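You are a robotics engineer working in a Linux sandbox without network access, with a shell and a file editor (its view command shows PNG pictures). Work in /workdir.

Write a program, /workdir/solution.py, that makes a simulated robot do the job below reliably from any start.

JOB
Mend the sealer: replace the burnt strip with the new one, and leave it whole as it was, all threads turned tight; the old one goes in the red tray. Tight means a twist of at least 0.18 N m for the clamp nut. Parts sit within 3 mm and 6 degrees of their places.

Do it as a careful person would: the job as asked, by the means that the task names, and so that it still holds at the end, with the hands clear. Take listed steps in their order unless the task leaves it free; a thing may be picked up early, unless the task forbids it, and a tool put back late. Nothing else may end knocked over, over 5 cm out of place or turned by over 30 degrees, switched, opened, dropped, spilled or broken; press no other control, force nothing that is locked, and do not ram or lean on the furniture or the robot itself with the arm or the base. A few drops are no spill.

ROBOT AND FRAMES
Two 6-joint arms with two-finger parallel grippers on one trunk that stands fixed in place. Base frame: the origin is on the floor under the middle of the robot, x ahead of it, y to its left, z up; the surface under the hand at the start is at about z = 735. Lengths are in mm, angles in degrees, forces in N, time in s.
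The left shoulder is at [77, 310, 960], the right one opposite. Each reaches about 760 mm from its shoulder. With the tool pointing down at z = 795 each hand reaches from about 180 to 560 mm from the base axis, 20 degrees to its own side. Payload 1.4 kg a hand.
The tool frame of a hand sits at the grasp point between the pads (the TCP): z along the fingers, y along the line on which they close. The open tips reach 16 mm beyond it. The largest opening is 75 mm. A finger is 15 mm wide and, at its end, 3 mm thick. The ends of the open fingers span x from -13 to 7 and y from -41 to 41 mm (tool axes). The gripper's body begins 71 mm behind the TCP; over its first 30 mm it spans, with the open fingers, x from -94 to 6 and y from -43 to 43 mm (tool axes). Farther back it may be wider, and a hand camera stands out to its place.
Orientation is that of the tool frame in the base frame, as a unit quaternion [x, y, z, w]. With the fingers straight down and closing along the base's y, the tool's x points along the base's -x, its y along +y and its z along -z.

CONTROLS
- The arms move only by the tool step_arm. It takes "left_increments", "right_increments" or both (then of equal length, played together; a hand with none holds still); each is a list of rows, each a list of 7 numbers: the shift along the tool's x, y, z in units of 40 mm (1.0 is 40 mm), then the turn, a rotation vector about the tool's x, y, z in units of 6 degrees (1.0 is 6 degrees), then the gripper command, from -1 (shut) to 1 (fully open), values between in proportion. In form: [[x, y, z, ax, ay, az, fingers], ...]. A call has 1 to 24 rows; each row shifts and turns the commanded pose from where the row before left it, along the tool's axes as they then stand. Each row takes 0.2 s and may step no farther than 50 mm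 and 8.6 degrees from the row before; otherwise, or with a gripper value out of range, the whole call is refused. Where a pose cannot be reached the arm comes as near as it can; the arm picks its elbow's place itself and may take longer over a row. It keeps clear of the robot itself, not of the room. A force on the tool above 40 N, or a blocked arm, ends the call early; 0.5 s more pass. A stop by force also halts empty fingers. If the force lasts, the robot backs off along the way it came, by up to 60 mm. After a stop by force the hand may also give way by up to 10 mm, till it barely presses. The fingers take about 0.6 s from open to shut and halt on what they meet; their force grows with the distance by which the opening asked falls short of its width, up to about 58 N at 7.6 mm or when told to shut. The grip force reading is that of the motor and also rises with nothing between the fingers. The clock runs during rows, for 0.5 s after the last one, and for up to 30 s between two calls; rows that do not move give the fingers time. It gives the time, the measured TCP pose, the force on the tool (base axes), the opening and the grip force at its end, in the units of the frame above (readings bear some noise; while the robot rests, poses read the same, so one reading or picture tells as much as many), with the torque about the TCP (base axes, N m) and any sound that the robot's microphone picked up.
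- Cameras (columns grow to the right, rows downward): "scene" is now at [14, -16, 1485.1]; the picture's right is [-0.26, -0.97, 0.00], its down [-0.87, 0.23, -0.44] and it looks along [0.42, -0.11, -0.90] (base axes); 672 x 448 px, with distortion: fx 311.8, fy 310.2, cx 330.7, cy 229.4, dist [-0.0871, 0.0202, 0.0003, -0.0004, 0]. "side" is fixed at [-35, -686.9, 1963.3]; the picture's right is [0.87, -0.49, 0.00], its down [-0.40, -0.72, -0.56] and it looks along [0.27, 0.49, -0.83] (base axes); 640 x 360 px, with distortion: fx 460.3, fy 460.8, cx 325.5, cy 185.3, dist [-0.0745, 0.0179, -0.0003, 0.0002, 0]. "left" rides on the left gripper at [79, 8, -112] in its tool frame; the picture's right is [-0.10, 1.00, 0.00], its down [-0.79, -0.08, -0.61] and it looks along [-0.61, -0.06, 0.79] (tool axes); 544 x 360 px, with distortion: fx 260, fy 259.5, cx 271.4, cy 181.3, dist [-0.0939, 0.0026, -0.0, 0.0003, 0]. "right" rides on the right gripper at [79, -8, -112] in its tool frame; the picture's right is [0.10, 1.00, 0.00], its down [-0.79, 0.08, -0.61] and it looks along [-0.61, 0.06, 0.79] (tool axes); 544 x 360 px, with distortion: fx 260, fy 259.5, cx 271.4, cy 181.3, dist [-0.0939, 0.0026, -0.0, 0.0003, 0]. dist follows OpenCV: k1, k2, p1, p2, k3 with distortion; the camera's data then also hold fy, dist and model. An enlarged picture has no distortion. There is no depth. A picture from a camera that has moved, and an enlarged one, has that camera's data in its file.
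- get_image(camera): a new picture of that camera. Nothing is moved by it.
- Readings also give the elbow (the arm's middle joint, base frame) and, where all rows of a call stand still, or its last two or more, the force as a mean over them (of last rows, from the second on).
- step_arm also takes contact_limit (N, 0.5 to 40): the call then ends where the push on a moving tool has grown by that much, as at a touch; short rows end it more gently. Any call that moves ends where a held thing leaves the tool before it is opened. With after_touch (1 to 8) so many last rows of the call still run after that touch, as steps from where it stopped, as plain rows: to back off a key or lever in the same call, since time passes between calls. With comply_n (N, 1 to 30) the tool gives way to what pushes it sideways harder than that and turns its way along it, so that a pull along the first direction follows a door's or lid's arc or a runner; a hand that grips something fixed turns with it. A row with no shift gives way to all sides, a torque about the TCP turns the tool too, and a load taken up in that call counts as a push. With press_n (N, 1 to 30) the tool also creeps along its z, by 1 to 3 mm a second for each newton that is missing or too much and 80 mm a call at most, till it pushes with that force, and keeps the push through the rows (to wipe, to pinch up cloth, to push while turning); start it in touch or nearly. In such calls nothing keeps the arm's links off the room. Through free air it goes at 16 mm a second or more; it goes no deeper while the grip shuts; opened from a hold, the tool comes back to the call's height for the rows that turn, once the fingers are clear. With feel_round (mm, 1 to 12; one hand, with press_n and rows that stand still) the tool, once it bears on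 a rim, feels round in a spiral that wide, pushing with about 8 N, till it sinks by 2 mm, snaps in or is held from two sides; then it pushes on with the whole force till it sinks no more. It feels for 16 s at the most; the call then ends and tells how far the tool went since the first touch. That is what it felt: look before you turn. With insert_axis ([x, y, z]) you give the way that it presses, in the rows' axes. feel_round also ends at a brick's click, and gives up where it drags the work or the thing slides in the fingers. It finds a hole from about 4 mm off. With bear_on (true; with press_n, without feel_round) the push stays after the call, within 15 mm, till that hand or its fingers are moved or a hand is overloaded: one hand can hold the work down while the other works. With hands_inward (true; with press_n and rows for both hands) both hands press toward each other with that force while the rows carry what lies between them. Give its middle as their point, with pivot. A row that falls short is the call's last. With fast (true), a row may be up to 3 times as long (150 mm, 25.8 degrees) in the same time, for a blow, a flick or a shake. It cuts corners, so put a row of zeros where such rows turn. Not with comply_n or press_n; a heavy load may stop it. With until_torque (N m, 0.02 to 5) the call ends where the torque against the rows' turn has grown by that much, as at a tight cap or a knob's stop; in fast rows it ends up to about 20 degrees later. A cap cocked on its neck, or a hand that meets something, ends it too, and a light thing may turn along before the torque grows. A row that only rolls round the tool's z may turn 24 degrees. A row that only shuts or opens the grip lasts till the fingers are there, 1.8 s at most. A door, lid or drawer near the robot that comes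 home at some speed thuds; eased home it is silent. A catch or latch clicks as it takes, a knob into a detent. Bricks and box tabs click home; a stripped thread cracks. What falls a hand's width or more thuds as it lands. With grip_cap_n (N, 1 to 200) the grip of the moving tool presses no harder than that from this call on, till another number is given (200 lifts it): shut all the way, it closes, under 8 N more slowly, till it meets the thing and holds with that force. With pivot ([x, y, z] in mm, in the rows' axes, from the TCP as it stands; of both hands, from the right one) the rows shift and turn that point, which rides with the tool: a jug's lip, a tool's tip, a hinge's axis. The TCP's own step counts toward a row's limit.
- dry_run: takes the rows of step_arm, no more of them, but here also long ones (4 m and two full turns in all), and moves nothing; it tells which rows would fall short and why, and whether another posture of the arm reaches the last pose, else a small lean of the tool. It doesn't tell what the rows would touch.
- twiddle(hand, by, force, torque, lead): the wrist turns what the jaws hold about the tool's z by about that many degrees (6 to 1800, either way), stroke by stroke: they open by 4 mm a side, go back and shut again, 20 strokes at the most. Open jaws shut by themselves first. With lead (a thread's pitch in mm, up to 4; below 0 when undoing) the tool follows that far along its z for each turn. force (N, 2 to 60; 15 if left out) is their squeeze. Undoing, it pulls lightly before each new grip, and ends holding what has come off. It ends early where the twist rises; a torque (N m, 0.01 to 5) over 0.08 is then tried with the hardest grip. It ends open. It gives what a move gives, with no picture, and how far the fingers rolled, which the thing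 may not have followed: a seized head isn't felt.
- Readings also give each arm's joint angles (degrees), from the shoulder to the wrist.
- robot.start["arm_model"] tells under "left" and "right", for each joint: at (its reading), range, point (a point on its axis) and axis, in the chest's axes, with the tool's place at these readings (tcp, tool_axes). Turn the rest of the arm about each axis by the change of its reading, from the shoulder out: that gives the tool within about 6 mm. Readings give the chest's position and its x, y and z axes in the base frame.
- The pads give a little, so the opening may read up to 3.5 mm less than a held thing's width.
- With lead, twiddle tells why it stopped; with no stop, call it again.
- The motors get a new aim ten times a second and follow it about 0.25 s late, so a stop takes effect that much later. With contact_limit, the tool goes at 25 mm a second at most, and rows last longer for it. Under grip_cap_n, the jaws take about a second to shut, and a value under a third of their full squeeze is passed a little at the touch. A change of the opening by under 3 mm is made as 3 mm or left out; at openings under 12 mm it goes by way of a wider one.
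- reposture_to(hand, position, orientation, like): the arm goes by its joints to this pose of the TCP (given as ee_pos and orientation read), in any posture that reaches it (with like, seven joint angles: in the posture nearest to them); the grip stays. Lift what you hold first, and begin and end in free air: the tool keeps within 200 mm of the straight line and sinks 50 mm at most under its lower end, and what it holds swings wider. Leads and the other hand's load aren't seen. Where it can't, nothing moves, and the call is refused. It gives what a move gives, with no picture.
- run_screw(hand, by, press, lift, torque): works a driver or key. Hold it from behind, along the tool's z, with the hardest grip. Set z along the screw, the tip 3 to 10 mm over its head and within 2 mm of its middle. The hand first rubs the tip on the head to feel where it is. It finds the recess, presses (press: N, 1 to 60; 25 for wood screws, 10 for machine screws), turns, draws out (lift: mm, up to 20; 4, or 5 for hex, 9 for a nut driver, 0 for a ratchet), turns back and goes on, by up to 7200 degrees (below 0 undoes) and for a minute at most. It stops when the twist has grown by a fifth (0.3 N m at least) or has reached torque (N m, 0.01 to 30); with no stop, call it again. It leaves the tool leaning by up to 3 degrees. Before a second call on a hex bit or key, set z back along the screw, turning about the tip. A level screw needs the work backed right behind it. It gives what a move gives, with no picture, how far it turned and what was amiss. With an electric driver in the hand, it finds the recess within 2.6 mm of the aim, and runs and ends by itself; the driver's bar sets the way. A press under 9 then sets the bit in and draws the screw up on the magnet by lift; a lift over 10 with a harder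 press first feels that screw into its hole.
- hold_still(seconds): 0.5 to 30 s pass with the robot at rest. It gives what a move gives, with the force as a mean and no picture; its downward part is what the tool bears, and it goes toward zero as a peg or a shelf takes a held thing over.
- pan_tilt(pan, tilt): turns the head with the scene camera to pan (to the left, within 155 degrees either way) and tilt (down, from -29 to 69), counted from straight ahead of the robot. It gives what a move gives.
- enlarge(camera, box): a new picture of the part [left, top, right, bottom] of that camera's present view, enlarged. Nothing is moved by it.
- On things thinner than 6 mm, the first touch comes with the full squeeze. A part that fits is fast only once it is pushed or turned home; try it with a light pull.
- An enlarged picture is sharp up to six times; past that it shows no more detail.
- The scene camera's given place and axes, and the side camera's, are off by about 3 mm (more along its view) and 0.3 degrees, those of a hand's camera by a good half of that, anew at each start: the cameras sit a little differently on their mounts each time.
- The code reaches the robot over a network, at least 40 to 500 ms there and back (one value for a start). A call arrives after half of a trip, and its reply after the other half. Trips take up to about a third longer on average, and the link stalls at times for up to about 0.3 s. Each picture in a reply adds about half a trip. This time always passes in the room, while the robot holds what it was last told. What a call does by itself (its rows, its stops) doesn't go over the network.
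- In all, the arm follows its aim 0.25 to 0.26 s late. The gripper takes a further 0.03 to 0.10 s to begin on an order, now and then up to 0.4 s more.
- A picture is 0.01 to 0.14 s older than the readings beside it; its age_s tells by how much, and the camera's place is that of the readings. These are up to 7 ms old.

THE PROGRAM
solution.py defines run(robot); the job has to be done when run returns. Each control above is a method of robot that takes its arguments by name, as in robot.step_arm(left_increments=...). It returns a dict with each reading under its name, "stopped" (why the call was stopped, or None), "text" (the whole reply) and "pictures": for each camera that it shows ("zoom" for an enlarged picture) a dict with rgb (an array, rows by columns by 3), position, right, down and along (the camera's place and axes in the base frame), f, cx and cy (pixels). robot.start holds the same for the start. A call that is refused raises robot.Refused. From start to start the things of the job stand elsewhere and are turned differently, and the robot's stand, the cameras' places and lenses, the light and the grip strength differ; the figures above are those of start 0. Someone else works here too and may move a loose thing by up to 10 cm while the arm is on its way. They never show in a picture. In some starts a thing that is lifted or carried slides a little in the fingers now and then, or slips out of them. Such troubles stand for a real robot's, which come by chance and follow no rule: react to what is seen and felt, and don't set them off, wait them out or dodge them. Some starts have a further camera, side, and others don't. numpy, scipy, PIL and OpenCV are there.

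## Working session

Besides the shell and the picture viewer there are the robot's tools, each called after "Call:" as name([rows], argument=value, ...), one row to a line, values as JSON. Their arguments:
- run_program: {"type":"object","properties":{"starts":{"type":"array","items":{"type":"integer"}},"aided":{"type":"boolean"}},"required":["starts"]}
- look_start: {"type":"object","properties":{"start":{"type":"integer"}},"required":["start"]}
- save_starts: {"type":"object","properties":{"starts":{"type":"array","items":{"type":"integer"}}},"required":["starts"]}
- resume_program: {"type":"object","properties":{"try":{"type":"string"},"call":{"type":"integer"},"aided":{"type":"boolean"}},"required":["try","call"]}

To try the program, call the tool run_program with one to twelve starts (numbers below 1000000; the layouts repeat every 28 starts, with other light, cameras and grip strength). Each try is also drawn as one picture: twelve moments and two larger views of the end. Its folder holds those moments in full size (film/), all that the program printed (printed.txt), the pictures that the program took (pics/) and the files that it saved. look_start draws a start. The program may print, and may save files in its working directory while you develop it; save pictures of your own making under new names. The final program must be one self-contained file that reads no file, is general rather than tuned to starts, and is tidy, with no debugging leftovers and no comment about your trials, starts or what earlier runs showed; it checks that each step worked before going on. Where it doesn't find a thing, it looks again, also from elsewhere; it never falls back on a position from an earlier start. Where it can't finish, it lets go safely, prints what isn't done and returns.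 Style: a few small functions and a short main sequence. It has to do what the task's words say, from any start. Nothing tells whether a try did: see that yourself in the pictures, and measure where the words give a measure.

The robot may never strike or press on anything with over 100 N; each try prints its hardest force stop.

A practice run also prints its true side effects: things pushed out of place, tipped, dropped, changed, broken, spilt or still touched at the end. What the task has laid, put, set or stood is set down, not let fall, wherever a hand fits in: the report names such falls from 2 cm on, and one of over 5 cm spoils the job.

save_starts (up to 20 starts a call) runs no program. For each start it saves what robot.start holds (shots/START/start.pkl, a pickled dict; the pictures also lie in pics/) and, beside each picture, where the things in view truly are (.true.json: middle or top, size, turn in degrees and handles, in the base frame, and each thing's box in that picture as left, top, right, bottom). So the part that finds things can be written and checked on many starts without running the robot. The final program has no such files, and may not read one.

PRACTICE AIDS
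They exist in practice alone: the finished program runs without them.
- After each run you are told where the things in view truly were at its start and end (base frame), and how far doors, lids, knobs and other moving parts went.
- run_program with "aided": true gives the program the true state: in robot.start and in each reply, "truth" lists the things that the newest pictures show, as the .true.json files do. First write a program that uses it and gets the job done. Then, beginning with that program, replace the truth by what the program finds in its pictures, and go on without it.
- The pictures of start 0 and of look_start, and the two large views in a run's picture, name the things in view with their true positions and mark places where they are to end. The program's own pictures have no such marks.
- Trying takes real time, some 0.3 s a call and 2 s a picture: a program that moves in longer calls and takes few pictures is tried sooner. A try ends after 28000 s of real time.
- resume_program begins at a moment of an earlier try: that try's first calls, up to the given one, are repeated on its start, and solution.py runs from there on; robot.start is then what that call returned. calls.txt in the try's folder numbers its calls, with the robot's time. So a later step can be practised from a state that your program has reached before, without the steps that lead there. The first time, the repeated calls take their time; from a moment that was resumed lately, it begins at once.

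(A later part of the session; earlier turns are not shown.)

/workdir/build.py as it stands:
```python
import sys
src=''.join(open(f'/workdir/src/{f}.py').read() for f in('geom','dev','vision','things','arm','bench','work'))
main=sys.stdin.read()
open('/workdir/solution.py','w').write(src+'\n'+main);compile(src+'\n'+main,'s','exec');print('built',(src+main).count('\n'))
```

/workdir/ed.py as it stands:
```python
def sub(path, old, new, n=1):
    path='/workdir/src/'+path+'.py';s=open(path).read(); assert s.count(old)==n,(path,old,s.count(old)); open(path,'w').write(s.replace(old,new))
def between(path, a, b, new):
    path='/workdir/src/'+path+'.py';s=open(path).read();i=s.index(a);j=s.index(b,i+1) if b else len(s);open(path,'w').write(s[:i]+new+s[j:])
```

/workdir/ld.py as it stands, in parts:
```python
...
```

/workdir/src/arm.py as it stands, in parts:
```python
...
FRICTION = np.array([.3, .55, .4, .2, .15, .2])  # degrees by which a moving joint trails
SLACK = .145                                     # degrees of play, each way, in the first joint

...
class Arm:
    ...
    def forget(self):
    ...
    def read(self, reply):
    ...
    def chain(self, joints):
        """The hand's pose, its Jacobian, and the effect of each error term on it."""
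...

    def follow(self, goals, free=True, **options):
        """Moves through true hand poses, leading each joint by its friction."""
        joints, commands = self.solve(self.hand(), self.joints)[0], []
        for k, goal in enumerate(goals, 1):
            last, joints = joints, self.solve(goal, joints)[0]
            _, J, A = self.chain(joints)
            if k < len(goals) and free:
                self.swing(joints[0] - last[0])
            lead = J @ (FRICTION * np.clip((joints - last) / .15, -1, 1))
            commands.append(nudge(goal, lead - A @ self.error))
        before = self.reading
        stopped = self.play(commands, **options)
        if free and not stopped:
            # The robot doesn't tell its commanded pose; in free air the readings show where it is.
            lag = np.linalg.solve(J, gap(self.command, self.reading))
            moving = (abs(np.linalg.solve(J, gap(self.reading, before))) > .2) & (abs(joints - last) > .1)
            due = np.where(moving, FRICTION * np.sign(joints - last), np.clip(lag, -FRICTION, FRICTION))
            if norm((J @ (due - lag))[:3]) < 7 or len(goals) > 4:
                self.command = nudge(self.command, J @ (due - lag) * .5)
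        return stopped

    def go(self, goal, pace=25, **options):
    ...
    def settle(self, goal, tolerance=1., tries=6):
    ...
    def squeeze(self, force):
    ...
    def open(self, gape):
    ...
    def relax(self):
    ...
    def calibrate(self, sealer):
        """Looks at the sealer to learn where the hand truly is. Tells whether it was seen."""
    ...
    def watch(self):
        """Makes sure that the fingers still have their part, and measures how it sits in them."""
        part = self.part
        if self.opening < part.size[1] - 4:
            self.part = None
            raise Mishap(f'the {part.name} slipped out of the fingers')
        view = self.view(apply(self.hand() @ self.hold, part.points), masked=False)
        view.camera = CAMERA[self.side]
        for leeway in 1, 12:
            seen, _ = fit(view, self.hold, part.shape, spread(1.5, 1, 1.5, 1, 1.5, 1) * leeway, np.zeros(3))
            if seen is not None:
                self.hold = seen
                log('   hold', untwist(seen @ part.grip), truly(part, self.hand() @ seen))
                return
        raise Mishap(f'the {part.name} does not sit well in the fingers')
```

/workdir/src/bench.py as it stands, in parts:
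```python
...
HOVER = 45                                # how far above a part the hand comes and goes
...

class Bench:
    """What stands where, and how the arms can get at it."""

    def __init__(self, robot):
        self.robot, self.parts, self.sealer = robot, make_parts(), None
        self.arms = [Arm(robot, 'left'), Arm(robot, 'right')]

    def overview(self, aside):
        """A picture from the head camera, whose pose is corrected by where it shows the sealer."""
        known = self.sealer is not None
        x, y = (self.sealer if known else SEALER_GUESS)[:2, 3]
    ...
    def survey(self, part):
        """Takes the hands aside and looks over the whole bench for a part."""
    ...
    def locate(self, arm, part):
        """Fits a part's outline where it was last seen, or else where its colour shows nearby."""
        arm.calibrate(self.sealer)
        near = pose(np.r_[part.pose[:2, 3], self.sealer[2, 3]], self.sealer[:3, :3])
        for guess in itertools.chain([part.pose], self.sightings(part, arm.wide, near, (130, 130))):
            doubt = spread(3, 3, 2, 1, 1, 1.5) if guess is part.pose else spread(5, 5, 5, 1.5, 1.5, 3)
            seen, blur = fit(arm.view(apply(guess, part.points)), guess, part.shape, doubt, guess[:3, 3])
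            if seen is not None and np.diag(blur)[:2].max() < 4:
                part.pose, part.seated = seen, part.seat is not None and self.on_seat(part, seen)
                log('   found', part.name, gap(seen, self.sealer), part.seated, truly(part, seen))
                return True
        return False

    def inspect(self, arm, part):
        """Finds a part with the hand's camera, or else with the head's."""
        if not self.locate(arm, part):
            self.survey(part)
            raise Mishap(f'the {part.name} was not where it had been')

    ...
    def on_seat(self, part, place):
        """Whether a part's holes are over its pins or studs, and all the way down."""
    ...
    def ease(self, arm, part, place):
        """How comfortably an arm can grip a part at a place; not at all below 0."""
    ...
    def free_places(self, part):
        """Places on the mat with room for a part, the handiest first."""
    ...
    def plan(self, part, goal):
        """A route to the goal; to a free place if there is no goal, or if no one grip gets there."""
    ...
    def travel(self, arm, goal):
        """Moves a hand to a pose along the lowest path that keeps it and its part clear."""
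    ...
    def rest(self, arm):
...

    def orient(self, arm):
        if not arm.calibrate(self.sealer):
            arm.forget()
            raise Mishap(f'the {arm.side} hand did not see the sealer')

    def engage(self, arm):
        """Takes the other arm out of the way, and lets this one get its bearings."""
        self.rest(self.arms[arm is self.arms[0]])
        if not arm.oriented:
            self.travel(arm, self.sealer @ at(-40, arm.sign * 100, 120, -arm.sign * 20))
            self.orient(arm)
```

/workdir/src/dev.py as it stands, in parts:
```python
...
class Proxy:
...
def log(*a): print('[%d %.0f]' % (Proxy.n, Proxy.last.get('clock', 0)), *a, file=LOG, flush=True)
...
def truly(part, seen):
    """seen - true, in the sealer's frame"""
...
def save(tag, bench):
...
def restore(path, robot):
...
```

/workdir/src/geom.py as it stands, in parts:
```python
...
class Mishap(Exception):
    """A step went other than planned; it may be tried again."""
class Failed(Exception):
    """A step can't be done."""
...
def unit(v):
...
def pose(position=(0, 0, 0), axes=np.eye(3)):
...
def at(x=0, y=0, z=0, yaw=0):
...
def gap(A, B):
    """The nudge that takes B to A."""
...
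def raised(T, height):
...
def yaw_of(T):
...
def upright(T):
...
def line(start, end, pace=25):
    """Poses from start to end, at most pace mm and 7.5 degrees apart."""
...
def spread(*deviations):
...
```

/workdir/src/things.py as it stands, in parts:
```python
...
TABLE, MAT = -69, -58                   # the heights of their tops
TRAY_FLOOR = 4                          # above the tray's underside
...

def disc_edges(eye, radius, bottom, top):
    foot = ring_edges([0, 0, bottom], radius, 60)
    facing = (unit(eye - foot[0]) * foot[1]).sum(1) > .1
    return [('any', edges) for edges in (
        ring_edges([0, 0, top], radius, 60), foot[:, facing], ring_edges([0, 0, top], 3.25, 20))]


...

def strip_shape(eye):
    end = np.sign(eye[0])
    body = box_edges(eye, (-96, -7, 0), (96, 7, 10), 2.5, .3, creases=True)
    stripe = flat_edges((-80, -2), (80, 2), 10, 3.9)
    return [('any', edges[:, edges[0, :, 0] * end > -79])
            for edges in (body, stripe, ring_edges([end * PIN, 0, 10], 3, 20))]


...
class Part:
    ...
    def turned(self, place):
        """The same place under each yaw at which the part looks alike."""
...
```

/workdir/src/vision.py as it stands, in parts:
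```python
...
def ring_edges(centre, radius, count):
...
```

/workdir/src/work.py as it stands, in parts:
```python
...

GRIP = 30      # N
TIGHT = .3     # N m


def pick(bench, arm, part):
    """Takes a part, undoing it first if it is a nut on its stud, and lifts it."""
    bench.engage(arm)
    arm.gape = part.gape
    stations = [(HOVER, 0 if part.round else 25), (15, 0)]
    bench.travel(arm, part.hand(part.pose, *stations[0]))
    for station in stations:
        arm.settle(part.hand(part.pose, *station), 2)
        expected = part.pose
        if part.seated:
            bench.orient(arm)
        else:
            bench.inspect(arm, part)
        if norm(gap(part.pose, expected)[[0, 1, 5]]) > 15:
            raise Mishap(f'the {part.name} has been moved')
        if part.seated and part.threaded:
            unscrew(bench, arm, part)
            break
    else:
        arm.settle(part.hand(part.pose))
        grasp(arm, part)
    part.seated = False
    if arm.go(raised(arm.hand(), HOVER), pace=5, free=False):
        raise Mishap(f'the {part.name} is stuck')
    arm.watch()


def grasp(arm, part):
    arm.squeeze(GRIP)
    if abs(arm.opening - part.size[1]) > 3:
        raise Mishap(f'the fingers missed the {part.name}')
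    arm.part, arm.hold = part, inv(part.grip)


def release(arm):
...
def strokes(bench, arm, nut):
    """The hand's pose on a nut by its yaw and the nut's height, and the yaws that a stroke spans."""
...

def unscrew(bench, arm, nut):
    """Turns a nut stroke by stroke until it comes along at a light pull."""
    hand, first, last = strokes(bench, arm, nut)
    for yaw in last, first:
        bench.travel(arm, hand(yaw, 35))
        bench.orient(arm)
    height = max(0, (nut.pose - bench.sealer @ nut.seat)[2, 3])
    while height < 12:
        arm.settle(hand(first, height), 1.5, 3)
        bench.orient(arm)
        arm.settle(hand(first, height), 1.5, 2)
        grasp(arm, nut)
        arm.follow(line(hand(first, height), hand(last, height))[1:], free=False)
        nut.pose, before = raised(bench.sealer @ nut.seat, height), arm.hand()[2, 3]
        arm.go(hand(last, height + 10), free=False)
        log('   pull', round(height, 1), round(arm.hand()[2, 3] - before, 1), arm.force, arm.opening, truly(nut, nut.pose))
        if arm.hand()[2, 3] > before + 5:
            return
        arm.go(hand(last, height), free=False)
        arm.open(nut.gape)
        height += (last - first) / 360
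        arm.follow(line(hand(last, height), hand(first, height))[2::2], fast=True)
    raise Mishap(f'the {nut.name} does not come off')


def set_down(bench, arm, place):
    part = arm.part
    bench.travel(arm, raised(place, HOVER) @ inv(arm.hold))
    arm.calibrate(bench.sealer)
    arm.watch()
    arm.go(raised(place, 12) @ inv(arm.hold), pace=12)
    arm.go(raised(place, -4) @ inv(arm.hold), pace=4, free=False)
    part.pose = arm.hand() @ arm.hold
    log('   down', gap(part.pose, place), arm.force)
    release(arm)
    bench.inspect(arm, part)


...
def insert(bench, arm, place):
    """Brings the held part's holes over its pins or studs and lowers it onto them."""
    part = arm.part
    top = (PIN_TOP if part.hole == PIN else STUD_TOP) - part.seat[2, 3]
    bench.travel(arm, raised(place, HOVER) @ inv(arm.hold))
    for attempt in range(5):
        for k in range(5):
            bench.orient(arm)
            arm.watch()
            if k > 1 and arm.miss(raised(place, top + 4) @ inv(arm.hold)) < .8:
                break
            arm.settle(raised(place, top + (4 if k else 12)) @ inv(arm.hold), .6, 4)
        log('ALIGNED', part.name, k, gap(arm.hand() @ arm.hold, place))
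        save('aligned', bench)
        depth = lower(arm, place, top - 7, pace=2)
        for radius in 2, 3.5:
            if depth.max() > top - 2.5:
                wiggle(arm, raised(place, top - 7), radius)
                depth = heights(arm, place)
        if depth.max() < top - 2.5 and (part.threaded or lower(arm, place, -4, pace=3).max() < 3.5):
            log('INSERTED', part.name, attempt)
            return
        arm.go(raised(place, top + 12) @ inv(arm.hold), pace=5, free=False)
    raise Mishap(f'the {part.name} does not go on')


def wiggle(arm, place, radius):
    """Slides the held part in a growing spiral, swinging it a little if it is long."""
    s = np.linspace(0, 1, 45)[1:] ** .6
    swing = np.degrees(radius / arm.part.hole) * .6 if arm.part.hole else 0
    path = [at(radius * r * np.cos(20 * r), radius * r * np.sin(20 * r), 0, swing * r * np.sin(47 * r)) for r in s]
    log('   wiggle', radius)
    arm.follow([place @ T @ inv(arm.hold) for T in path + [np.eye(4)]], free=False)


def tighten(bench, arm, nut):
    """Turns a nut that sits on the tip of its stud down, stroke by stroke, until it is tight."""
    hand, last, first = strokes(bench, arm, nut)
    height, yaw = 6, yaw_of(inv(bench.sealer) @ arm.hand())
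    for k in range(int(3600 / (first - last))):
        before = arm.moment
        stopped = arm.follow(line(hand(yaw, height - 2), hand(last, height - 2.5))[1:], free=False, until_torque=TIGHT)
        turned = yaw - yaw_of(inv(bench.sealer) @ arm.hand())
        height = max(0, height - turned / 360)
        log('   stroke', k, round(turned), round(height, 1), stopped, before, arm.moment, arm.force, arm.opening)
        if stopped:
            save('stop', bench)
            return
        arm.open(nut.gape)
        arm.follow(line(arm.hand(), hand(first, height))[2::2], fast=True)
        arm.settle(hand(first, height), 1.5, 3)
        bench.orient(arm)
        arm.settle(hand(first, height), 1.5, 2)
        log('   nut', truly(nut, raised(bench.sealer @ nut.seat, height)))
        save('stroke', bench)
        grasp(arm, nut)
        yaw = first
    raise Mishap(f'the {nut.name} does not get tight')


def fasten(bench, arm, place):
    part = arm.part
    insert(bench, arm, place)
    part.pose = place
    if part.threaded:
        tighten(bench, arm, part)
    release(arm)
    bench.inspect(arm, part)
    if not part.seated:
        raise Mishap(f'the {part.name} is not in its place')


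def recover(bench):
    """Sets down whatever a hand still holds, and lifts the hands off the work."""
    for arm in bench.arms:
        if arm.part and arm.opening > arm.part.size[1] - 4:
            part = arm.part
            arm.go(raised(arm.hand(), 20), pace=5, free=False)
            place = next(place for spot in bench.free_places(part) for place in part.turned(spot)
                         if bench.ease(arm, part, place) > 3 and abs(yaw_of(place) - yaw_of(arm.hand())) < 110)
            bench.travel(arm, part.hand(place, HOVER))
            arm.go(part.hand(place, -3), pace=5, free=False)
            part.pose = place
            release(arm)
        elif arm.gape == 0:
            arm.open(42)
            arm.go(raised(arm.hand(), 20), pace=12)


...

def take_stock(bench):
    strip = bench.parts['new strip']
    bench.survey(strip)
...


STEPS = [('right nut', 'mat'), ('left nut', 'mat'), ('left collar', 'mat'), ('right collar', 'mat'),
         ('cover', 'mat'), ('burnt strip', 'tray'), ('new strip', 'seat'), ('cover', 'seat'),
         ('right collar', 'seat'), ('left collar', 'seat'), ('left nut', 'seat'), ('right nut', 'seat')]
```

```bash
cd /workdir && export OMP_NUM_THREADS=1 && grep -B2 -A3 wiggle runs/018_start0/log.txt | grep -v -e settle -e hold | head -30 | cut -c1-200; cat > t15.py <<'EOF'
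exec(open('/workdir/ld.py').read())
class R: start={};Refused=None
b=restore('/workdir/runs/018_start0/ck_872.pkl',R)
arm=b.arms[0];print(arm.joints)
T,J,_=arm.chain(arm.joints);Jl=J[:3]*180/np.pi
print(Jl)
for K in ([80,80,80,10,10,10],[80,80,80,40,10,10],[80,80,80,20,10,10],[80,120,80,40,10,10],[80,80,80,80,10,10]):
    C=Jl@np.diag(1/np.array(K))@Jl.T/1000;print(K,C[:,2],C[:,2]/C[2,2],np.diag(C))
EOF
python3 t15.py
```

```text
[572 754]    holes [ 0.83  1.32 21.13  0.83  1.32 21.13] [-0.3  1.1  1.6]
[572 754]    wiggle 2
[575 764]    holes [-0.04  1.07 19.19 -0.04  1.07 19.19] [ 4.9 -2.2 -1.1]
[577 767]    FIT collar_shape BAD 62 106 0.27
--
[747 927]    holes [ 1.27 -0.54 12.54  1.27 -0.54 12.54] [ 1.2 -1.1  4. ]
[747 927]    wiggle 2
[750 938]    holes [ 2.92 -1.21 12.64  2.92 -1.21 12.64] [-0.5  0.8  1.9]
[750 938]    wiggle 3.5
[753 948]    holes [ 4.27 -1.66 12.47  4.27 -1.66 12.47] [-4.6  4.7  0.4]
[755 950]    look [ 0.06  0.38 -0.26  0.06 -0.03 -0.02] tip [  0.95 120.21  46.13] sd [0.33 0.23 0.3 ]
--
[765 955]    holes [ 0.33 -0.82 12.46  0.33 -0.82 12.46] [ 0.4 -1.   4.2]
[765 955]    wiggle 2
[768 966]    holes [ 2.85 -2.32 12.86  2.85 -2.32 12.86] [-0.5  1.5  1.9]
[768 966]    wiggle 3.5
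[771 976]    holes [ 3.75 -2.97 12.74  3.75 -2.97 12.74] [-3.7  2.   1.3]
[773 978]    look [-0.5  -0.11 -0.07 -0.03  0.   -0.05] tip [  0.57 118.84  45.84] sd [0.31 0.23 0.3 ]
--
[787 987]    holes [-0.5  -0.66 12.7  -0.5  -0.66 12.7 ] [ 0.4 -0.3  6.7]
[787 987]    wiggle 2
[790 997]    holes [ 2.27 -2.57 12.71  2.27 -2.57 12.71] [-1.5  1.8  3.4]
[790 997]    wiggle 3.5
[793 1008]    holes [ 3.02 -3.28 12.68  3.02 -3.28 12.68] [-1.3  2.4  2.5]
[795 1009]    look [-0.21  0.7  -0.46  0.12  0.09  0.  ] tip [  0.48 120.05  43.29] sd [0.31 0.23 0.3 ]
--
[809 1018]    holes [ 0.18  0.28 12.55  0.18  0.28 12.55] [ 2.1 -1.   6.3]
[809 1018]    wiggle 2
[812 1029]    holes [ 3.4  -2.18 12.59  3.4  -2.18 12.59] [0.3 1.3 3.3]
[812 1029]    wiggle 3.5
[31.3 36.1 85.5 42.8 99.1 29.9]
[[-226.67 -104.44 -286.73 -220.65   93.64   -0.2 ]
 [-386.6    63.51  174.36  134.18  157.74  -44.03]
 [  -0.   -428.11 -272.51  -32.43    6.93    0.06]]
[80, 80, 80, 10, 10, 10] [ 2.32 -1.26  3.33] [ 0.7  -0.38  1.  ] [7.55 6.78 3.33]
[80, 80, 80, 40, 10, 10] [ 1.78 -0.93  3.25] [ 0.55 -0.29  1.  ] [3.9  5.43 3.25]
[80, 80, 80, 20, 10, 10] [ 1.96 -1.04  3.28] [ 0.6  -0.32  1.  ] [5.12 5.88 3.28]
[80, 120, 80, 40, 10, 10] [ 1.59 -0.82  2.49] [ 0.64 -0.33  1.  ] [3.85 5.41 2.49]
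[80, 80, 80, 80, 10, 10] [ 1.69 -0.88  3.24] [ 0.52 -0.27  1.  ] [3.29 5.21 3.24]
```

```bash
cd /workdir
python3 - <<'EOF'
from ed import *
between('things','def disc_edges','def strip_shape','''def disc_edges(eye, radius, bottom, top, crease):
    """The outline and the hole of a disc; with crease, also the near edge of its top."""
    foot, rim = (ring_edges([0, 0, z], radius, 60) for z in (bottom, top))
    facing = (unit(eye - foot[0]) * foot[1]).sum(1)
    return [('any', edges) for edges in (
        rim[:, crease | (facing < -.1)], foot[:, facing > .1], ring_edges([0, 0, top], 3.25, 20))]


def collar_shape(eye):
    return disc_edges(eye, 12.87, 0, 11, False)


def nut_shape(eye):
    return disc_edges(eye, 13.1, 5, 15, True)


''')
sub('arm','''SLACK = .145 ''','''SOFTNESS = np.array([1, 1, 1, 2, 8, 8])          # how readily each joint gives way to a load
SLACK = .145 ''')
sub('arm','''    def follow(self, goals, free=True, **options):
        """Moves through true hand poses, leading each joint by its friction."""''','''    def follow(self, goals, free=True, push=0, **options):
        """Moves through true hand poses, leading each joint by its friction.

        With push, it bears down as if to sink by so many mm, without being thrust aside."""''')
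sub('arm','''            lead = J @ (FRICTION * np.clip((joints - last) / .15, -1, 1))
''','''            yielding = J[2] * SOFTNESS / (J[2] ** 2 @ SOFTNESS)
            lead = J @ (FRICTION * np.clip((joints - last) / .15, -1, 1) - push * yielding)
''')
sub('arm',"spread(1.5, 1, 1.5, 1, 1.5, 1) * leeway, np.zeros(3))","spread(1.5, 1, 1.5, 1, 1.5, 1) * leeway, np.zeros(3), .2)")
sub('bench','''                part.pose, part.seated = seen, part.seat is not None and self.on_seat(part, seen)
''','''                part.pose = self.grounded(part, seen, arm.wide.camera[:3, 3]) if part.round else seen
                part.seated = part.seat is not None and self.on_seat(part, part.pose)
''')
sub('bench',"gap(seen, self.sealer), part.seated, truly(part, seen))","gap(part.pose, self.sealer), part.seated, truly(part, part.pose), 'slid', part.pose[2, 3] - seen[2, 3])")
sub('bench','''    def inspect(self, arm, part):''','''    def grounded(self, part, seen, eye):
        """Shifts a disc along the line of sight onto its stud or its ground; its size tells less."""
        ray = unit(seen[:3, 3] + [0, 0, part.size[2] / 2] - eye)
        to_stud = gap(self.sealer @ part.seat, seen)[:2]
        if norm(to_stud) < 5:
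            return pose(ray * (to_stud @ ray[:2]) / (ray[:2] @ ray[:2])) @ seen
        drop = min(self.sealer[2, 3] + np.array([TABLE, MAT, 0]) - seen[2, 3], key=abs)
        return pose(ray * drop / ray[2]) @ seen if abs(drop) < 5 else seen

    def inspect(self, arm, part):''')
between('bench','    def orient(self',None,'''    def orient(self, arm):
        """Has a hand look at the sealer, if need be from a little higher."""
        for _ in range(3):
            if arm.calibrate(self.sealer):
                return
            arm.go(raised(arm.hand(), 20), pace=10)
        arm.forget()
        raise Mishap(f'the {arm.side} hand did not see the sealer')

    def engage(self, arm):
        """Takes the other arm out of the way, and lets this one get its bearings."""
        self.rest(self.arms[arm is self.arms[0]])
        for x, y, z, yaw in LOOKOUTS:
            if not arm.oriented:
                self.travel(arm, self.sealer @ at(x, arm.sign * y, z, arm.sign * yaw))
                arm.calibrate(self.sealer)
        if not arm.oriented:
            raise Mishap(f'the {arm.side} hand did not see the sealer')
''')
sub('bench','''

class Bench:''','''LOOKOUTS = [(-40, 100, 120, -20), (-70, 130, 130, -35), (-30, 60, 150, 0), (-90, 170, 160, -50)]


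class Bench:''')
sub('work','''GRIP = 30      # N
TIGHT = .3     # N m
''','''GRIP, FIRM = 30, 200   # N, for carrying and for turning nuts
TIGHT = .3             # N m; well over what is asked, since the wrist's friction is read with it
THREAD = 6             # mm of stud that a nut runs down, at 1 mm a turn
''')
sub('work',"    arm.squeeze(GRIP)\n","    arm.squeeze(FIRM if part.threaded else GRIP)\n")
between('work','def unscrew','def set_down','''def regrip(bench, arm, nut, hand):
    """Turns the open hand round a nut to a new pose, and takes hold there."""
    arm.follow(line(arm.hand(), hand)[::-2][::-1], fast=True)
    arm.settle(hand, 1.5, 2)
    bench.orient(arm)
    arm.settle(hand, 1.5, 3)
    log('   nut', truly(nut, hand @ inv(nut.grip)))
    save('stroke', bench)
    grasp(arm, nut)


def unscrew(bench, arm, nut):
    """Turns a nut stroke by stroke until it comes along at a light pull."""
    hand, first, last = strokes(bench, arm, nut)
    for yaw in last, first:
        bench.travel(arm, hand(yaw, 35))
        bench.orient(arm)
    height = max(0, gap(nut.pose, bench.sealer @ nut.seat)[2])
    arm.go(hand(first, height), pace=12)
    for _ in range(int(720 * THREAD / (last - first))):
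        regrip(bench, arm, nut, hand(first, height))
        height = min(THREAD, height + (last - first) / 360)
        arm.follow(line(arm.hand(), hand(last, height))[1:], free=False)
        nut.pose = raised(bench.sealer @ nut.seat, height)
        if height > THREAD - 1:
            if lifts(arm, 12):
                return
            arm.go(hand(last, height), free=False)
        arm.open(nut.gape)
    raise Mishap(f'the {nut.name} does not come off')


def lifts(arm, height):
    """Pulls lightly upward, and tells whether the hand followed."""
    start = arm.hand()
    arm.go(raised(start, height), pace=6, free=False)
    log('   pull', gap(arm.hand(), start)[:3], arm.force, arm.opening)
    return gap(arm.hand(), start)[2] > height / 2


''')
sub('work','''    if arm.go(raised(arm.hand(), HOVER), pace=5, free=False):
        raise Mishap(f'the {part.name} is stuck')
''','''    if not lifts(arm, HOVER):
        raise Mishap(f'the {part.name} is stuck')
''')
between('work','def wiggle','def fasten','''def wiggle(arm, place, radius):
    """Slides the held part in a growing spiral under a light push, swinging it if it is long."""
    s = np.linspace(0, 1, 45)[1:] ** .6
    swing = np.degrees(radius / arm.part.hole) * .6 if arm.part.hole else 0
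    path = [at(radius * r * np.cos(20 * r), radius * r * np.sin(20 * r), 0, swing * r * np.sin(47 * r)) for r in s]
    log('   wiggle', radius)
    arm.follow([place @ T @ inv(arm.hold) for T in path + [np.eye(4)]], free=False, push=6)


def tighten(bench, arm, nut):
    """Turns a nut that sits on the tip of its stud down, stroke by stroke, until it is tight."""
    hand, last, first = strokes(bench, arm, nut)
    yaw, turns = lambda: yaw_of(inv(bench.sealer) @ arm.hand()), 0
    while turns < 2 * THREAD:
        start, height = yaw(), max(0, THREAD - turns)
        stopped = arm.follow(line(hand(start, height), hand(last, height))[1:], free=False, push=3,
                             until_torque=TIGHT)
        turns += max(start - yaw(), 30) / 360
        log('   stroke', round(start - yaw()), round(turns, 1), bool(stopped), arm.moment, arm.force, arm.opening)
        if stopped:
            arm.go(hand(yaw() - 6, 0), free=False)
            log('   twist', arm.moment, arm.force)
            if arm.moment[2] > TIGHT:
                if turns < THREAD - 1.5:
                    raise Mishap(f'the {nut.name} jams on its thread')
                return
        arm.relax()
        arm.open(nut.gape)
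        regrip(bench, arm, nut, hand(first, max(0, THREAD - turns)))
    raise Mishap(f'the {nut.name} does not get tight')


''')
sub('work',"wiggle(arm, raised(place, top - 7), radius)","wiggle(arm, raised(place, depth.mean()), radius)")
sub('work','''    part.pose = place
    if part.threaded:
        tighten''','''    part.pose, part.seated = place, True
    if part.threaded:
        tighten''')
between('work','def recover','def take_stock','''def recover(bench, arm):
    """Lets go of whatever a hand holds: on the mat if it lifts freely, else where it sticks."""
    arm.relax()
    part = arm.part
    if part is None or arm.opening < part.size[1] - 4:
        arm.open(max(arm.opening, 42))
        arm.go(raised(arm.hand(), 30), pace=12)
        return
    if not lifts(arm, 16):
        release(arm)
        return
    bench.engage(arm)
    places = (place for spot in bench.free_places(part) for place in part.turned(spot)
              if bench.ease(arm, part, place) > 3 and abs(yaw_of(place) - yaw_of(arm.hand())) < 110)
    place = next(places, None)
    if place is None:
        raise Failed(f'there is no room for the {part.name}')
    bench.travel(arm, part.hand(place, HOVER))
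    arm.go(part.hand(place, -3), pace=5, free=False)
    part.pose, part.seated = place, False
    release(arm)


def move(bench, name, where):
    """Brings a part to the mat, into the tray or to its seat, trying again after any mishap."""
    part, tray, arm = bench.parts[name], bench.parts['tray'], None
    for _ in range(10):
        try:
            if arm:
                recover(bench, arm)
                arm = None
            if part.pose is None:
                bench.survey(part)
            goal, finish = {'mat': (None, set_down), 'seat': (bench.sealer @ part.seat, fasten),
                            'tray': (raised(upright(tray.pose), TRAY_FLOOR), discard)}[where]
            arm, part.pose, place, final = bench.plan(part, goal)
            log('MOVE', name, where, arm.side, gap(part.pose, bench.sealer)[[0, 1, 5]], gap(place, bench.sealer)[[0, 1, 5]], final)
            pick(bench, arm, part)
            save('picked', bench)
            (finish if final else set_down)(bench, arm, place)
            if final:
                save('moved ' + name, bench)
                return
            arm = None
        except Mishap as mishap:
            log('MISHAP', mishap)
    raise Failed(f'the {name} could not be brought to its place')


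''')
sub('work','''    part.seated = False
    if not lifts''','''    part.pose, part.seated = None, False
    if not lifts''')
sub('work','''    if not lifts(arm, 16):
        release(arm)
''','''    if not lifts(arm, 16):
        part.pose = arm.hand() @ arm.hold
        part.seated = bench.on_seat(part, part.pose)
        release(arm)
''')
open('src/work.py','a').write('''

def leave(bench):
    """Frees both hands and takes them clear of the work."""
    for arm in bench.arms:
        try:
            if arm.gape == 0:
                recover(bench, arm)
            bench.rest(arm)
        except (Mishap, Failed, bench.robot.Refused) as trouble:
            print(f'The {arm.side} hand is not back at rest: {trouble}.')


def work(bench, steps):
    try:
        if bench.sealer is None:
            take_stock(bench)
        while steps:
            move(bench, *steps[0])
            steps.pop(0)
    except (Mishap, Failed, bench.robot.Refused) as trouble:
        log('FAILED', trouble)
        print(f'Stopped: {trouble}. Not done:', ', '.join(f'{name} to {where}' for name, where in steps))
    leave(bench)
    log('END', len(steps))
''')
EOF
cat > main_full.txt <<'EOF'
def run(robot):
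    bench=Proxy.bench=Bench(Proxy(robot))
    try: work(bench, list(STEPS))
    except Exception:
        import traceback; log('CRASH', traceback.format_exc()); print('CRASH')
EOF
python3 build.py < main_full.txt; nproc; free -g; df -h . | tail -1; du -sh runs/018_start0 runs/018_start0/*
```

```text
built 1182
2
               total        used        free      shared  buff/cache   available
Mem:               3           0           3           0           0           3
Swap:              0           0           0
/dev/vda        252G  2.1G   80G   3% /
76M	runs/018_start0
```

Call:
run_program(starts=[1,2,3,4,6,7,8,10,16,17,20,23], aided=true)

```text
start 1: the program ran to its end; ended at 11 s after 8 calls; force stops 0; side effects: none; picture: runs/020_start1/film.png
truly, at the start (base frame, mm): new strip middle [260.0, -220.0, 759.0], turned -90.0 degrees; strip cover middle [395.0, 50.0, 811.0], turned -90.0 degrees; clamp collar middle [395.0, 170.0, 813.0], turned -90.0 degrees; clamp collar middle [395.0, -70.0, 813.0], turned -90.0 degrees; clamp nut middle [395.0, 170.0, 826.0], turned -90.0 degrees; clamp nut middle [395.0, -70.0, 826.0], turned -90.0 degrees; red tray top [365.0, 380.0, 750.0], turned -90.0 degrees; bag sealer middle [412.0, 50.0, 810.0], turned -90.0 degrees; scrap tray middle [365.0, 380.0, 759.0], turned -90.0 degrees; green work board middle [345.0, 50.0, 744.0], turned -90.0 degrees; sealer leaflet middle [627.0, -7.0, 868.0], turned -90.0 degrees
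truly, at the end (base frame, mm): new strip middle [260.0, -220.0, 759.0], turned -90.0 degrees; strip cover middle [395.0, 50.0, 811.0], turned -90.0 degrees; clamp collar middle [395.0, 170.0, 813.0], turned -90.0 degrees; clamp collar middle [395.0, -70.0, 813.0], turned -90.0 degrees; clamp nut middle [395.0, 170.0, 826.0], turned -90.0 degrees; clamp nut middle [395.0, -70.0, 826.0], turned -90.0 degrees; red tray top [365.0, 380.0, 750.0], turned -90.0 degrees; scrap tray middle [365.0, 380.0, 759.0], turned -90.0 degrees
Stopped: the new strip is nowhere to be seen. Not done: right nut to mat, left nut to mat, left collar to mat, right collar to mat, cover to mat, burnt strip to tray, new strip to seat, cover to seat, right collar to seat, left collar to seat, left nut to seat, right nut to seat

start 2: the program ran to its end; ended at 278 s after 208 calls; force stops 0; side effects: none; picture: runs/020_start2/film.png
truly, at the start (base frame, mm): new strip middle [360.0, -320.0, 759.0], turned -90.0 degrees; strip cover middle [495.0, -50.0, 811.0], turned -90.0 degrees; clamp collar middle [495.0, 70.0, 813.0], turned -90.0 degrees; clamp collar middle [495.0, -170.0, 813.0], turned -90.0 degrees; clamp nut middle [495.0, 70.0, 826.0], turned -90.0 degrees; clamp nut middle [495.0, -170.0, 826.0], turned -90.0 degrees; red tray top [465.0, 280.0, 750.0], turned -90.0 degrees; scrap tray middle [465.0, 280.0, 759.0], turned -90.0 degrees
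truly, at the end (base frame, mm): new strip middle [360.0, -320.0, 759.0], turned -90.0 degrees; strip cover middle [495.0, -50.0, 811.0], turned -90.0 degrees; clamp collar middle [495.0, 70.0, 813.0], turned -90.0 degrees; clamp collar middle [495.0, -170.0, 813.0], turned -90.0 degrees; clamp nut middle [495.0, 70.0, 826.0], turned -90.0 degrees; clamp nut middle [495.0, -170.0, 826.0], turned -90.0 degrees; red tray top [465.0, 280.0, 750.0], turned -90.0 degrees; scrap tray middle [465.0, 280.0, 759.0], turned -90.0 degrees
Stopped: the right nut could not be brought to its place. Not done: right nut to mat, left nut to mat, left collar to mat, right collar to mat, cover to mat, burnt strip to tray, new strip to seat, cover to seat, right collar to seat, left collar to seat, left nut to seat, right nut to seat

start 3: the program ran to its end; ended at 1254 s after 796 calls; force stops 0; side effects: none; picture: runs/020_start3/film.png
truly, at the start (base frame, mm): new strip middle [310.0, -270.0, 759.0], turned -90.0 degrees; strip cover middle [445.0, 0.0, 811.0], turned -90.0 degrees; clamp collar middle [445.0, 120.0, 813.0], turned -90.0 degrees; clamp collar middle [445.0, -120.0, 813.0], turned -90.0 degrees; clamp nut middle [445.0, 120.0, 826.0], turned -90.0 degrees; clamp nut middle [445.0, -120.0, 826.0], turned -90.0 degrees; red tray top [415.0, 330.0, 750.0], turned -90.0 degrees; scrap tray middle [415.0, 330.0, 759.0], turned -90.0 degrees; bag sealer middle [462.0, 0.0, 810.0], turned -90.0 degrees; green work board middle [395.0, 0.0, 744.0], turned -90.0 degrees; sealer leaflet middle [673.0, -6.0, 868.0], turned -90.0 degrees
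truly, at the end (base frame, mm): new strip middle [445.0, 0.0, 809.0], turned -90.0 degrees; strip cover middle [444.0, -1.0, 811.0], turned -90.0 degrees; clamp collar middle [445.0, 120.0, 813.0], turned -91.0 degrees; clamp collar middle [445.0, -120.0, 813.0], turned -89.0 degrees; clamp nut middle [445.0, 120.0, 826.0], turned 0.0 degrees; clamp nut middle [445.0, -120.0, 826.0], turned -32.0 degrees; burnt strip middle [415.0, 331.0, 755.0], turned 0.0 degrees; red tray top [415.0, 330.0, 750.0], turned -90.0 degrees; scrap tray middle [415.0, 330.0, 759.0], turned -90.0 degrees

start 4: the program ran to its end; ended at 1244 s after 883 calls; force stops 0; side effects: none; picture: runs/020_start4/film.png
truly, at the start (base frame, mm): new strip middle [310.0, -420.0, 759.0], turned -90.0 degrees; strip cover middle [445.0, -150.0, 811.0], turned -90.0 degrees; clamp collar middle [445.0, -30.0, 813.0], turned -90.0 degrees; clamp collar middle [445.0, -270.0, 813.0], turned -90.0 degrees; clamp nut middle [445.0, -30.0, 826.0], turned -90.0 degrees; clamp nut middle [445.0, -270.0, 826.0], turned -90.0 degrees; red tray top [415.0, 180.0, 750.0], turned -90.0 degrees; green work board middle [395.0, -150.0, 744.0], turned -90.0 degrees; bag sealer middle [462.0, -150.0, 810.0], turned -90.0 degrees; scrap tray middle [415.0, 180.0, 759.0], turned -90.0 degrees; sealer leaflet middle [670.0, -150.0, 868.0], turned -90.0 degrees
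truly, at the end (base frame, mm): new strip middle [446.0, -150.0, 809.0], turned -90.0 degrees; strip cover middle [446.0, -151.0, 811.0], turned -90.0 degrees; clamp collar middle [445.0, -30.0, 813.0], turned -91.0 degrees; clamp collar middle [446.0, -271.0, 813.0], turned -89.0 degrees; clamp nut middle [445.0, -30.0, 826.0], turned -105.0 degrees; clamp nut middle [445.0, -270.0, 826.0], turned -15.0 degrees; burnt strip middle [415.0, 181.0, 755.0], turned 0.0 degrees; red tray top [415.0, 180.0, 750.0], turned -90.0 degrees; scrap tray middle [415.0, 180.0, 759.0], turned -90.0 degrees; green work board middle [395.0, -150.0, 744.0], turned -90.0 degrees

start 6: the program ran to its end; ended at 1268 s after 899 calls; force stops 0; side effects: none; picture: runs/020_start6/film.png
truly, at the start (base frame, mm): new strip middle [360.0, -370.0, 759.0], turned -90.0 degrees; strip cover middle [495.0, -100.0, 811.0], turned -90.0 degrees; clamp collar middle [495.0, 20.0, 813.0], turned -90.0 degrees; clamp collar middle [495.0, -220.0, 813.0], turned -90.0 degrees; clamp nut middle [495.0, 20.0, 826.0], turned -90.0 degrees; clamp nut middle [495.0, -220.0, 826.0], turned -90.0 degrees; red tray top [465.0, 230.0, 750.0], turned -90.0 degrees; green work board middle [445.0, -100.0, 744.0], turned -90.0 degrees; bag sealer middle [512.0, -100.0, 810.0], turned -90.0 degrees; scrap tray middle [465.0, 230.0, 759.0], turned -90.0 degrees
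truly, at the end (base frame, mm): new strip middle [495.0, -100.0, 809.0], turned -90.0 degrees; strip cover middle [495.0, -101.0, 811.0], turned -90.0 degrees; clamp collar middle [494.0, 20.0, 813.0], turned -89.0 degrees; clamp collar middle [495.0, -220.0, 813.0], turned -88.0 degrees; clamp nut middle [508.0, 76.0, 753.0], turned -116.0 degrees; clamp nut middle [495.0, -301.0, 753.0], turned -17.0 degrees; burnt strip middle [466.0, 231.0, 755.0], turned 1.0 degrees; red tray top [465.0, 230.0, 750.0], turned -90.0 degrees; scrap tray middle [465.0, 230.0, 759.0], turned -90.0 degrees
Stopped: the left nut could not be brought to its place. Not done: left nut to seat, right nut to seat

start 7: the program ran to its end; ended at 1178 s after 791 calls; force stops 0; side effects: none; picture: runs/020_start7/film.png
truly, at the start (base frame, mm): new strip middle [260.0, -420.0, 759.0], turned -90.0 degrees; strip cover middle [395.0, -150.0, 811.0], turned -90.0 degrees; clamp collar middle [395.0, -30.0, 813.0], turned -90.0 degrees; clamp collar middle [395.0, -270.0, 813.0], turned -90.0 degrees; clamp nut middle [395.0, -30.0, 826.0], turned -90.0 degrees; clamp nut middle [395.0, -270.0, 826.0], turned -90.0 degrees; red tray top [365.0, 180.0, 750.0], turned -90.0 degrees; bag sealer middle [412.0, -150.0, 810.0], turned -90.0 degrees; green work board middle [345.0, -150.0, 744.0], turned -90.0 degrees; scrap tray middle [365.0, 180.0, 759.0], turned -90.0 degrees; sealer leaflet middle [620.0, -150.0, 868.0], turned -90.0 degrees
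truly, at the end (base frame, mm): new strip middle [395.0, -150.0, 809.0], turned -90.0 degrees; strip cover middle [395.0, -151.0, 811.0], turned -90.0 degrees; clamp collar middle [396.0, -31.0, 813.0], turned -91.0 degrees; clamp collar middle [395.0, -270.0, 813.0], turned -90.0 degrees; clamp nut middle [395.0, -30.0, 826.0], turned -66.0 degrees; clamp nut middle [395.0, -270.0, 826.0], turned -28.0 degrees; burnt strip middle [366.0, 180.0, 755.0], turned 0.0 degrees; red tray top [365.0, 180.0, 750.0], turned -90.0 degrees; scrap tray middle [365.0, 180.0, 759.0], turned -90.0 degrees; bag sealer middle [412.0, -150.0, 810.0], turned -90.0 degrees; green work board middle [345.0, -150.0, 744.0], turned -90.0 degrees

start 8: the program ran to its end; ended at 1027 s after 728 calls; force stops 0; side effects: none; picture: runs/020_start8/film.png
truly, at the start (base frame, mm): new strip middle [360.0, -270.0, 759.0], turned -90.0 degrees; strip cover middle [495.0, 0.0, 811.0], turned -90.0 degrees; clamp collar middle [495.0, 120.0, 813.0], turned -90.0 degrees; clamp collar middle [495.0, -120.0, 813.0], turned -90.0 degrees; clamp nut middle [495.0, 120.0, 826.0], turned -90.0 degrees; clamp nut middle [495.0, -120.0, 826.0], turned -90.0 degrees; red tray top [465.0, 330.0, 750.0], turned -90.0 degrees; green work board middle [445.0, 0.0, 744.0], turned -90.0 degrees; bag sealer middle [512.0, 0.0, 810.0], turned -90.0 degrees; scrap tray middle [465.0, 330.0, 759.0], turned -90.0 degrees; sealer leaflet middle [720.0, 0.0, 868.0], turned -90.0 degrees
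truly, at the end (base frame, mm): new strip middle [495.0, 1.0, 809.0], turned -90.0 degrees; strip cover middle [496.0, 0.0, 811.0], turned -90.0 degrees; clamp collar middle [495.0, 120.0, 813.0], turned -68.0 degrees; clamp collar middle [495.0, -120.0, 813.0], turned -90.0 degrees; clamp nut middle [495.0, 120.0, 826.0], turned 1.0 degrees; clamp nut middle [495.0, -120.0, 826.0], turned -28.0 degrees; burnt strip middle [466.0, 330.0, 755.0], turned 0.0 degrees; red tray top [465.0, 330.0, 750.0], turned -90.0 degrees; scrap tray middle [465.0, 330.0, 759.0], turned -90.0 degrees

start 10: the program ran to its end; ended at 1155 s after 730 calls; force stops 0; side effects: none; picture: runs/020_start10/film.png
truly, at the start (base frame, mm): new strip middle [310.0, -320.0, 759.0], turned -90.0 degrees; strip cover middle [445.0, -50.0, 811.0], turned -90.0 degrees; clamp collar middle [445.0, 70.0, 813.0], turned -90.0 degrees; clamp collar middle [445.0, -170.0, 813.0], turned -90.0 degrees; clamp nut middle [445.0, 70.0, 826.0], turned -90.0 degrees; clamp nut middle [445.0, -170.0, 826.0], turned -90.0 degrees; red tray top [415.0, 280.0, 750.0], turned -90.0 degrees; scrap tray middle [415.0, 280.0, 759.0], turned -90.0 degrees
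truly, at the end (base frame, mm): new strip middle [446.0, -50.0, 809.0], turned -90.0 degrees; strip cover middle [446.0, -49.0, 811.0], turned -90.0 degrees; clamp collar middle [444.0, 70.0, 813.0], turned -90.0 degrees; clamp collar middle [444.0, -170.0, 813.0], turned -90.0 degrees; clamp nut middle [445.0, 70.0, 826.0], turned -126.0 degrees; clamp nut middle [445.0, -170.0, 826.0], turned -30.0 degrees; burnt strip middle [415.0, 280.0, 755.0], turned 0.0 degrees; red tray top [415.0, 280.0, 750.0], turned -90.0 degrees; scrap tray middle [415.0, 280.0, 759.0], turned -90.0 degrees

start 16: the program ran to its end; ended at 1130 s after 771 calls; force stops 0; side effects: none; picture: runs/020_start16/film.png
truly, at the start (base frame, mm): new strip middle [360.0, -320.0, 759.0], turned -90.0 degrees; strip cover middle [495.0, -50.0, 811.0], turned -90.0 degrees; clamp collar middle [495.0, 70.0, 813.0], turned -90.0 degrees; clamp collar middle [495.0, -170.0, 813.0], turned -90.0 degrees; clamp nut middle [495.0, 70.0, 826.0], turned -90.0 degrees; clamp nut middle [495.0, -170.0, 826.0], turned -90.0 degrees; red tray top [465.0, 280.0, 750.0], turned -90.0 degrees; scrap tray middle [465.0, 280.0, 759.0], turned -90.0 degrees; green work board middle [445.0, -50.0, 744.0], turned -90.0 degrees; bag sealer middle [512.0, -50.0, 810.0], turned -90.0 degrees
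truly, at the end (base frame, mm): new strip middle [495.0, -50.0, 809.0], turned -90.0 degrees; strip cover middle [495.0, -50.0, 811.0], turned -90.0 degrees; clamp collar middle [494.0, 71.0, 813.0], turned -89.0 degrees; clamp collar middle [495.0, -170.0, 813.0], turned -90.0 degrees; clamp nut middle [494.0, 70.0, 826.0], turned -87.0 degrees; clamp nut middle [494.0, -170.0, 826.0], turned -32.0 degrees; burnt strip middle [464.0, 282.0, 755.0], turned 0.0 degrees; red tray top [465.0, 280.0, 750.0], turned -90.0 degrees; scrap tray middle [465.0, 280.0, 759.0], turned -90.0 degrees

start 17: the program ran to its end; ended at 1047 s after 702 calls; force stops 0; side effects: none; picture: runs/020_start17/film.png
truly, at the start (base frame, mm): new strip middle [310.0, -320.0, 759.0], turned -90.0 degrees; strip cover middle [445.0, -50.0, 811.0], turned -90.0 degrees; clamp collar middle [445.0, 70.0, 813.0], turned -90.0 degrees; clamp collar middle [445.0, -170.0, 813.0], turned -90.0 degrees; clamp nut middle [445.0, 70.0, 826.0], turned -90.0 degrees; clamp nut middle [445.0, -170.0, 826.0], turned -90.0 degrees; red tray top [415.0, 280.0, 750.0], turned -90.0 degrees; scrap tray middle [415.0, 280.0, 759.0], turned -90.0 degrees
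truly, at the end (base frame, mm): new strip middle [445.0, -50.0, 809.0], turned -90.0 degrees; strip cover middle [445.0, -50.0, 811.0], turned -90.0 degrees; clamp collar middle [444.0, 70.0, 813.0], turned -93.0 degrees; clamp collar middle [445.0, -169.0, 813.0], turned -89.0 degrees; clamp nut middle [445.0, 70.0, 826.0], turned -60.0 degrees; clamp nut middle [445.0, -170.0, 826.0], turned -30.0 degrees; burnt strip middle [416.0, 280.0, 755.0], turned 0.0 degrees; red tray top [415.0, 280.0, 750.0], turned -90.0 degrees; scrap tray middle [415.0, 280.0, 759.0], turned -90.0 degrees

start 20: the program ran to its end; ended at 1078 s after 795 calls; force stops 0; side effects: none; picture: runs/020_start20/film.png
truly, at the start (base frame, mm): new strip middle [360.0, -320.0, 759.0], turned -90.0 degrees; strip cover middle [495.0, -50.0, 811.0], turned -90.0 degrees; clamp collar middle [495.0, 70.0, 813.0], turned -90.0 degrees; clamp collar middle [495.0, -170.0, 813.0], turned -90.0 degrees; clamp nut middle [495.0, 70.0, 826.0], turned -90.0 degrees; clamp nut middle [495.0, -170.0, 826.0], turned -90.0 degrees; red tray top [465.0, 280.0, 750.0], turned -90.0 degrees; scrap tray middle [465.0, 280.0, 759.0], turned -90.0 degrees
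truly, at the end (base frame, mm): new strip middle [495.0, -50.0, 809.0], turned -90.0 degrees; strip cover middle [496.0, -50.0, 811.0], turned -90.0 degrees; clamp collar middle [496.0, 69.0, 813.0], turned -93.0 degrees; clamp collar middle [495.0, -170.0, 813.0], turned -89.0 degrees; clamp nut middle [495.0, 70.0, 826.0], turned -86.0 degrees; clamp nut middle [495.0, -170.0, 826.0], turned -35.0 degrees; burnt strip middle [465.0, 281.0, 755.0], turned 0.0 degrees; red tray top [465.0, 280.0, 750.0], turned -90.0 degrees; scrap tray middle [465.0, 280.0, 759.0], turned -90.0 degrees

start 23: the program ran to its end; ended at 1208 s after 762 calls; force stops 0; side effects: none; picture: runs/020_start23/film.png
truly, at the start (base frame, mm): new strip middle [360.0, -320.0, 759.0], turned -90.0 degrees; strip cover middle [495.0, -50.0, 811.0], turned -90.0 degrees; clamp collar middle [495.0, 70.0, 813.0], turned -90.0 degrees; clamp collar middle [495.0, -170.0, 813.0], turned -90.0 degrees; clamp nut middle [495.0, 70.0, 826.0], turned -90.0 degrees; clamp nut middle [495.0, -170.0, 826.0], turned -90.0 degrees; red tray top [465.0, 280.0, 750.0], turned -90.0 degrees; scrap tray middle [465.0, 280.0, 759.0], turned -90.0 degrees; green work board middle [445.0, -50.0, 744.0], turned -90.0 degrees; bag sealer middle [512.0, -50.0, 810.0], turned -90.0 degrees
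truly, at the end (base frame, mm): new strip middle [495.0, -51.0, 809.0], turned -90.0 degrees; strip cover middle [494.0, -51.0, 811.0], turned -90.0 degrees; clamp collar middle [495.0, 70.0, 813.0], turned -93.0 degrees; clamp collar middle [495.0, -170.0, 813.0], turned -94.0 degrees; clamp nut middle [495.0, 70.0, 826.0], turned -127.0 degrees; clamp nut middle [495.0, -170.0, 826.0], turned -41.0 degrees; burnt strip middle [464.0, 280.0, 755.0], turned 0.0 degrees; red tray top [465.0, 280.0, 750.0], turned -90.0 degrees; scrap tray middle [465.0, 280.0, 759.0], turned -90.0 degrees
```

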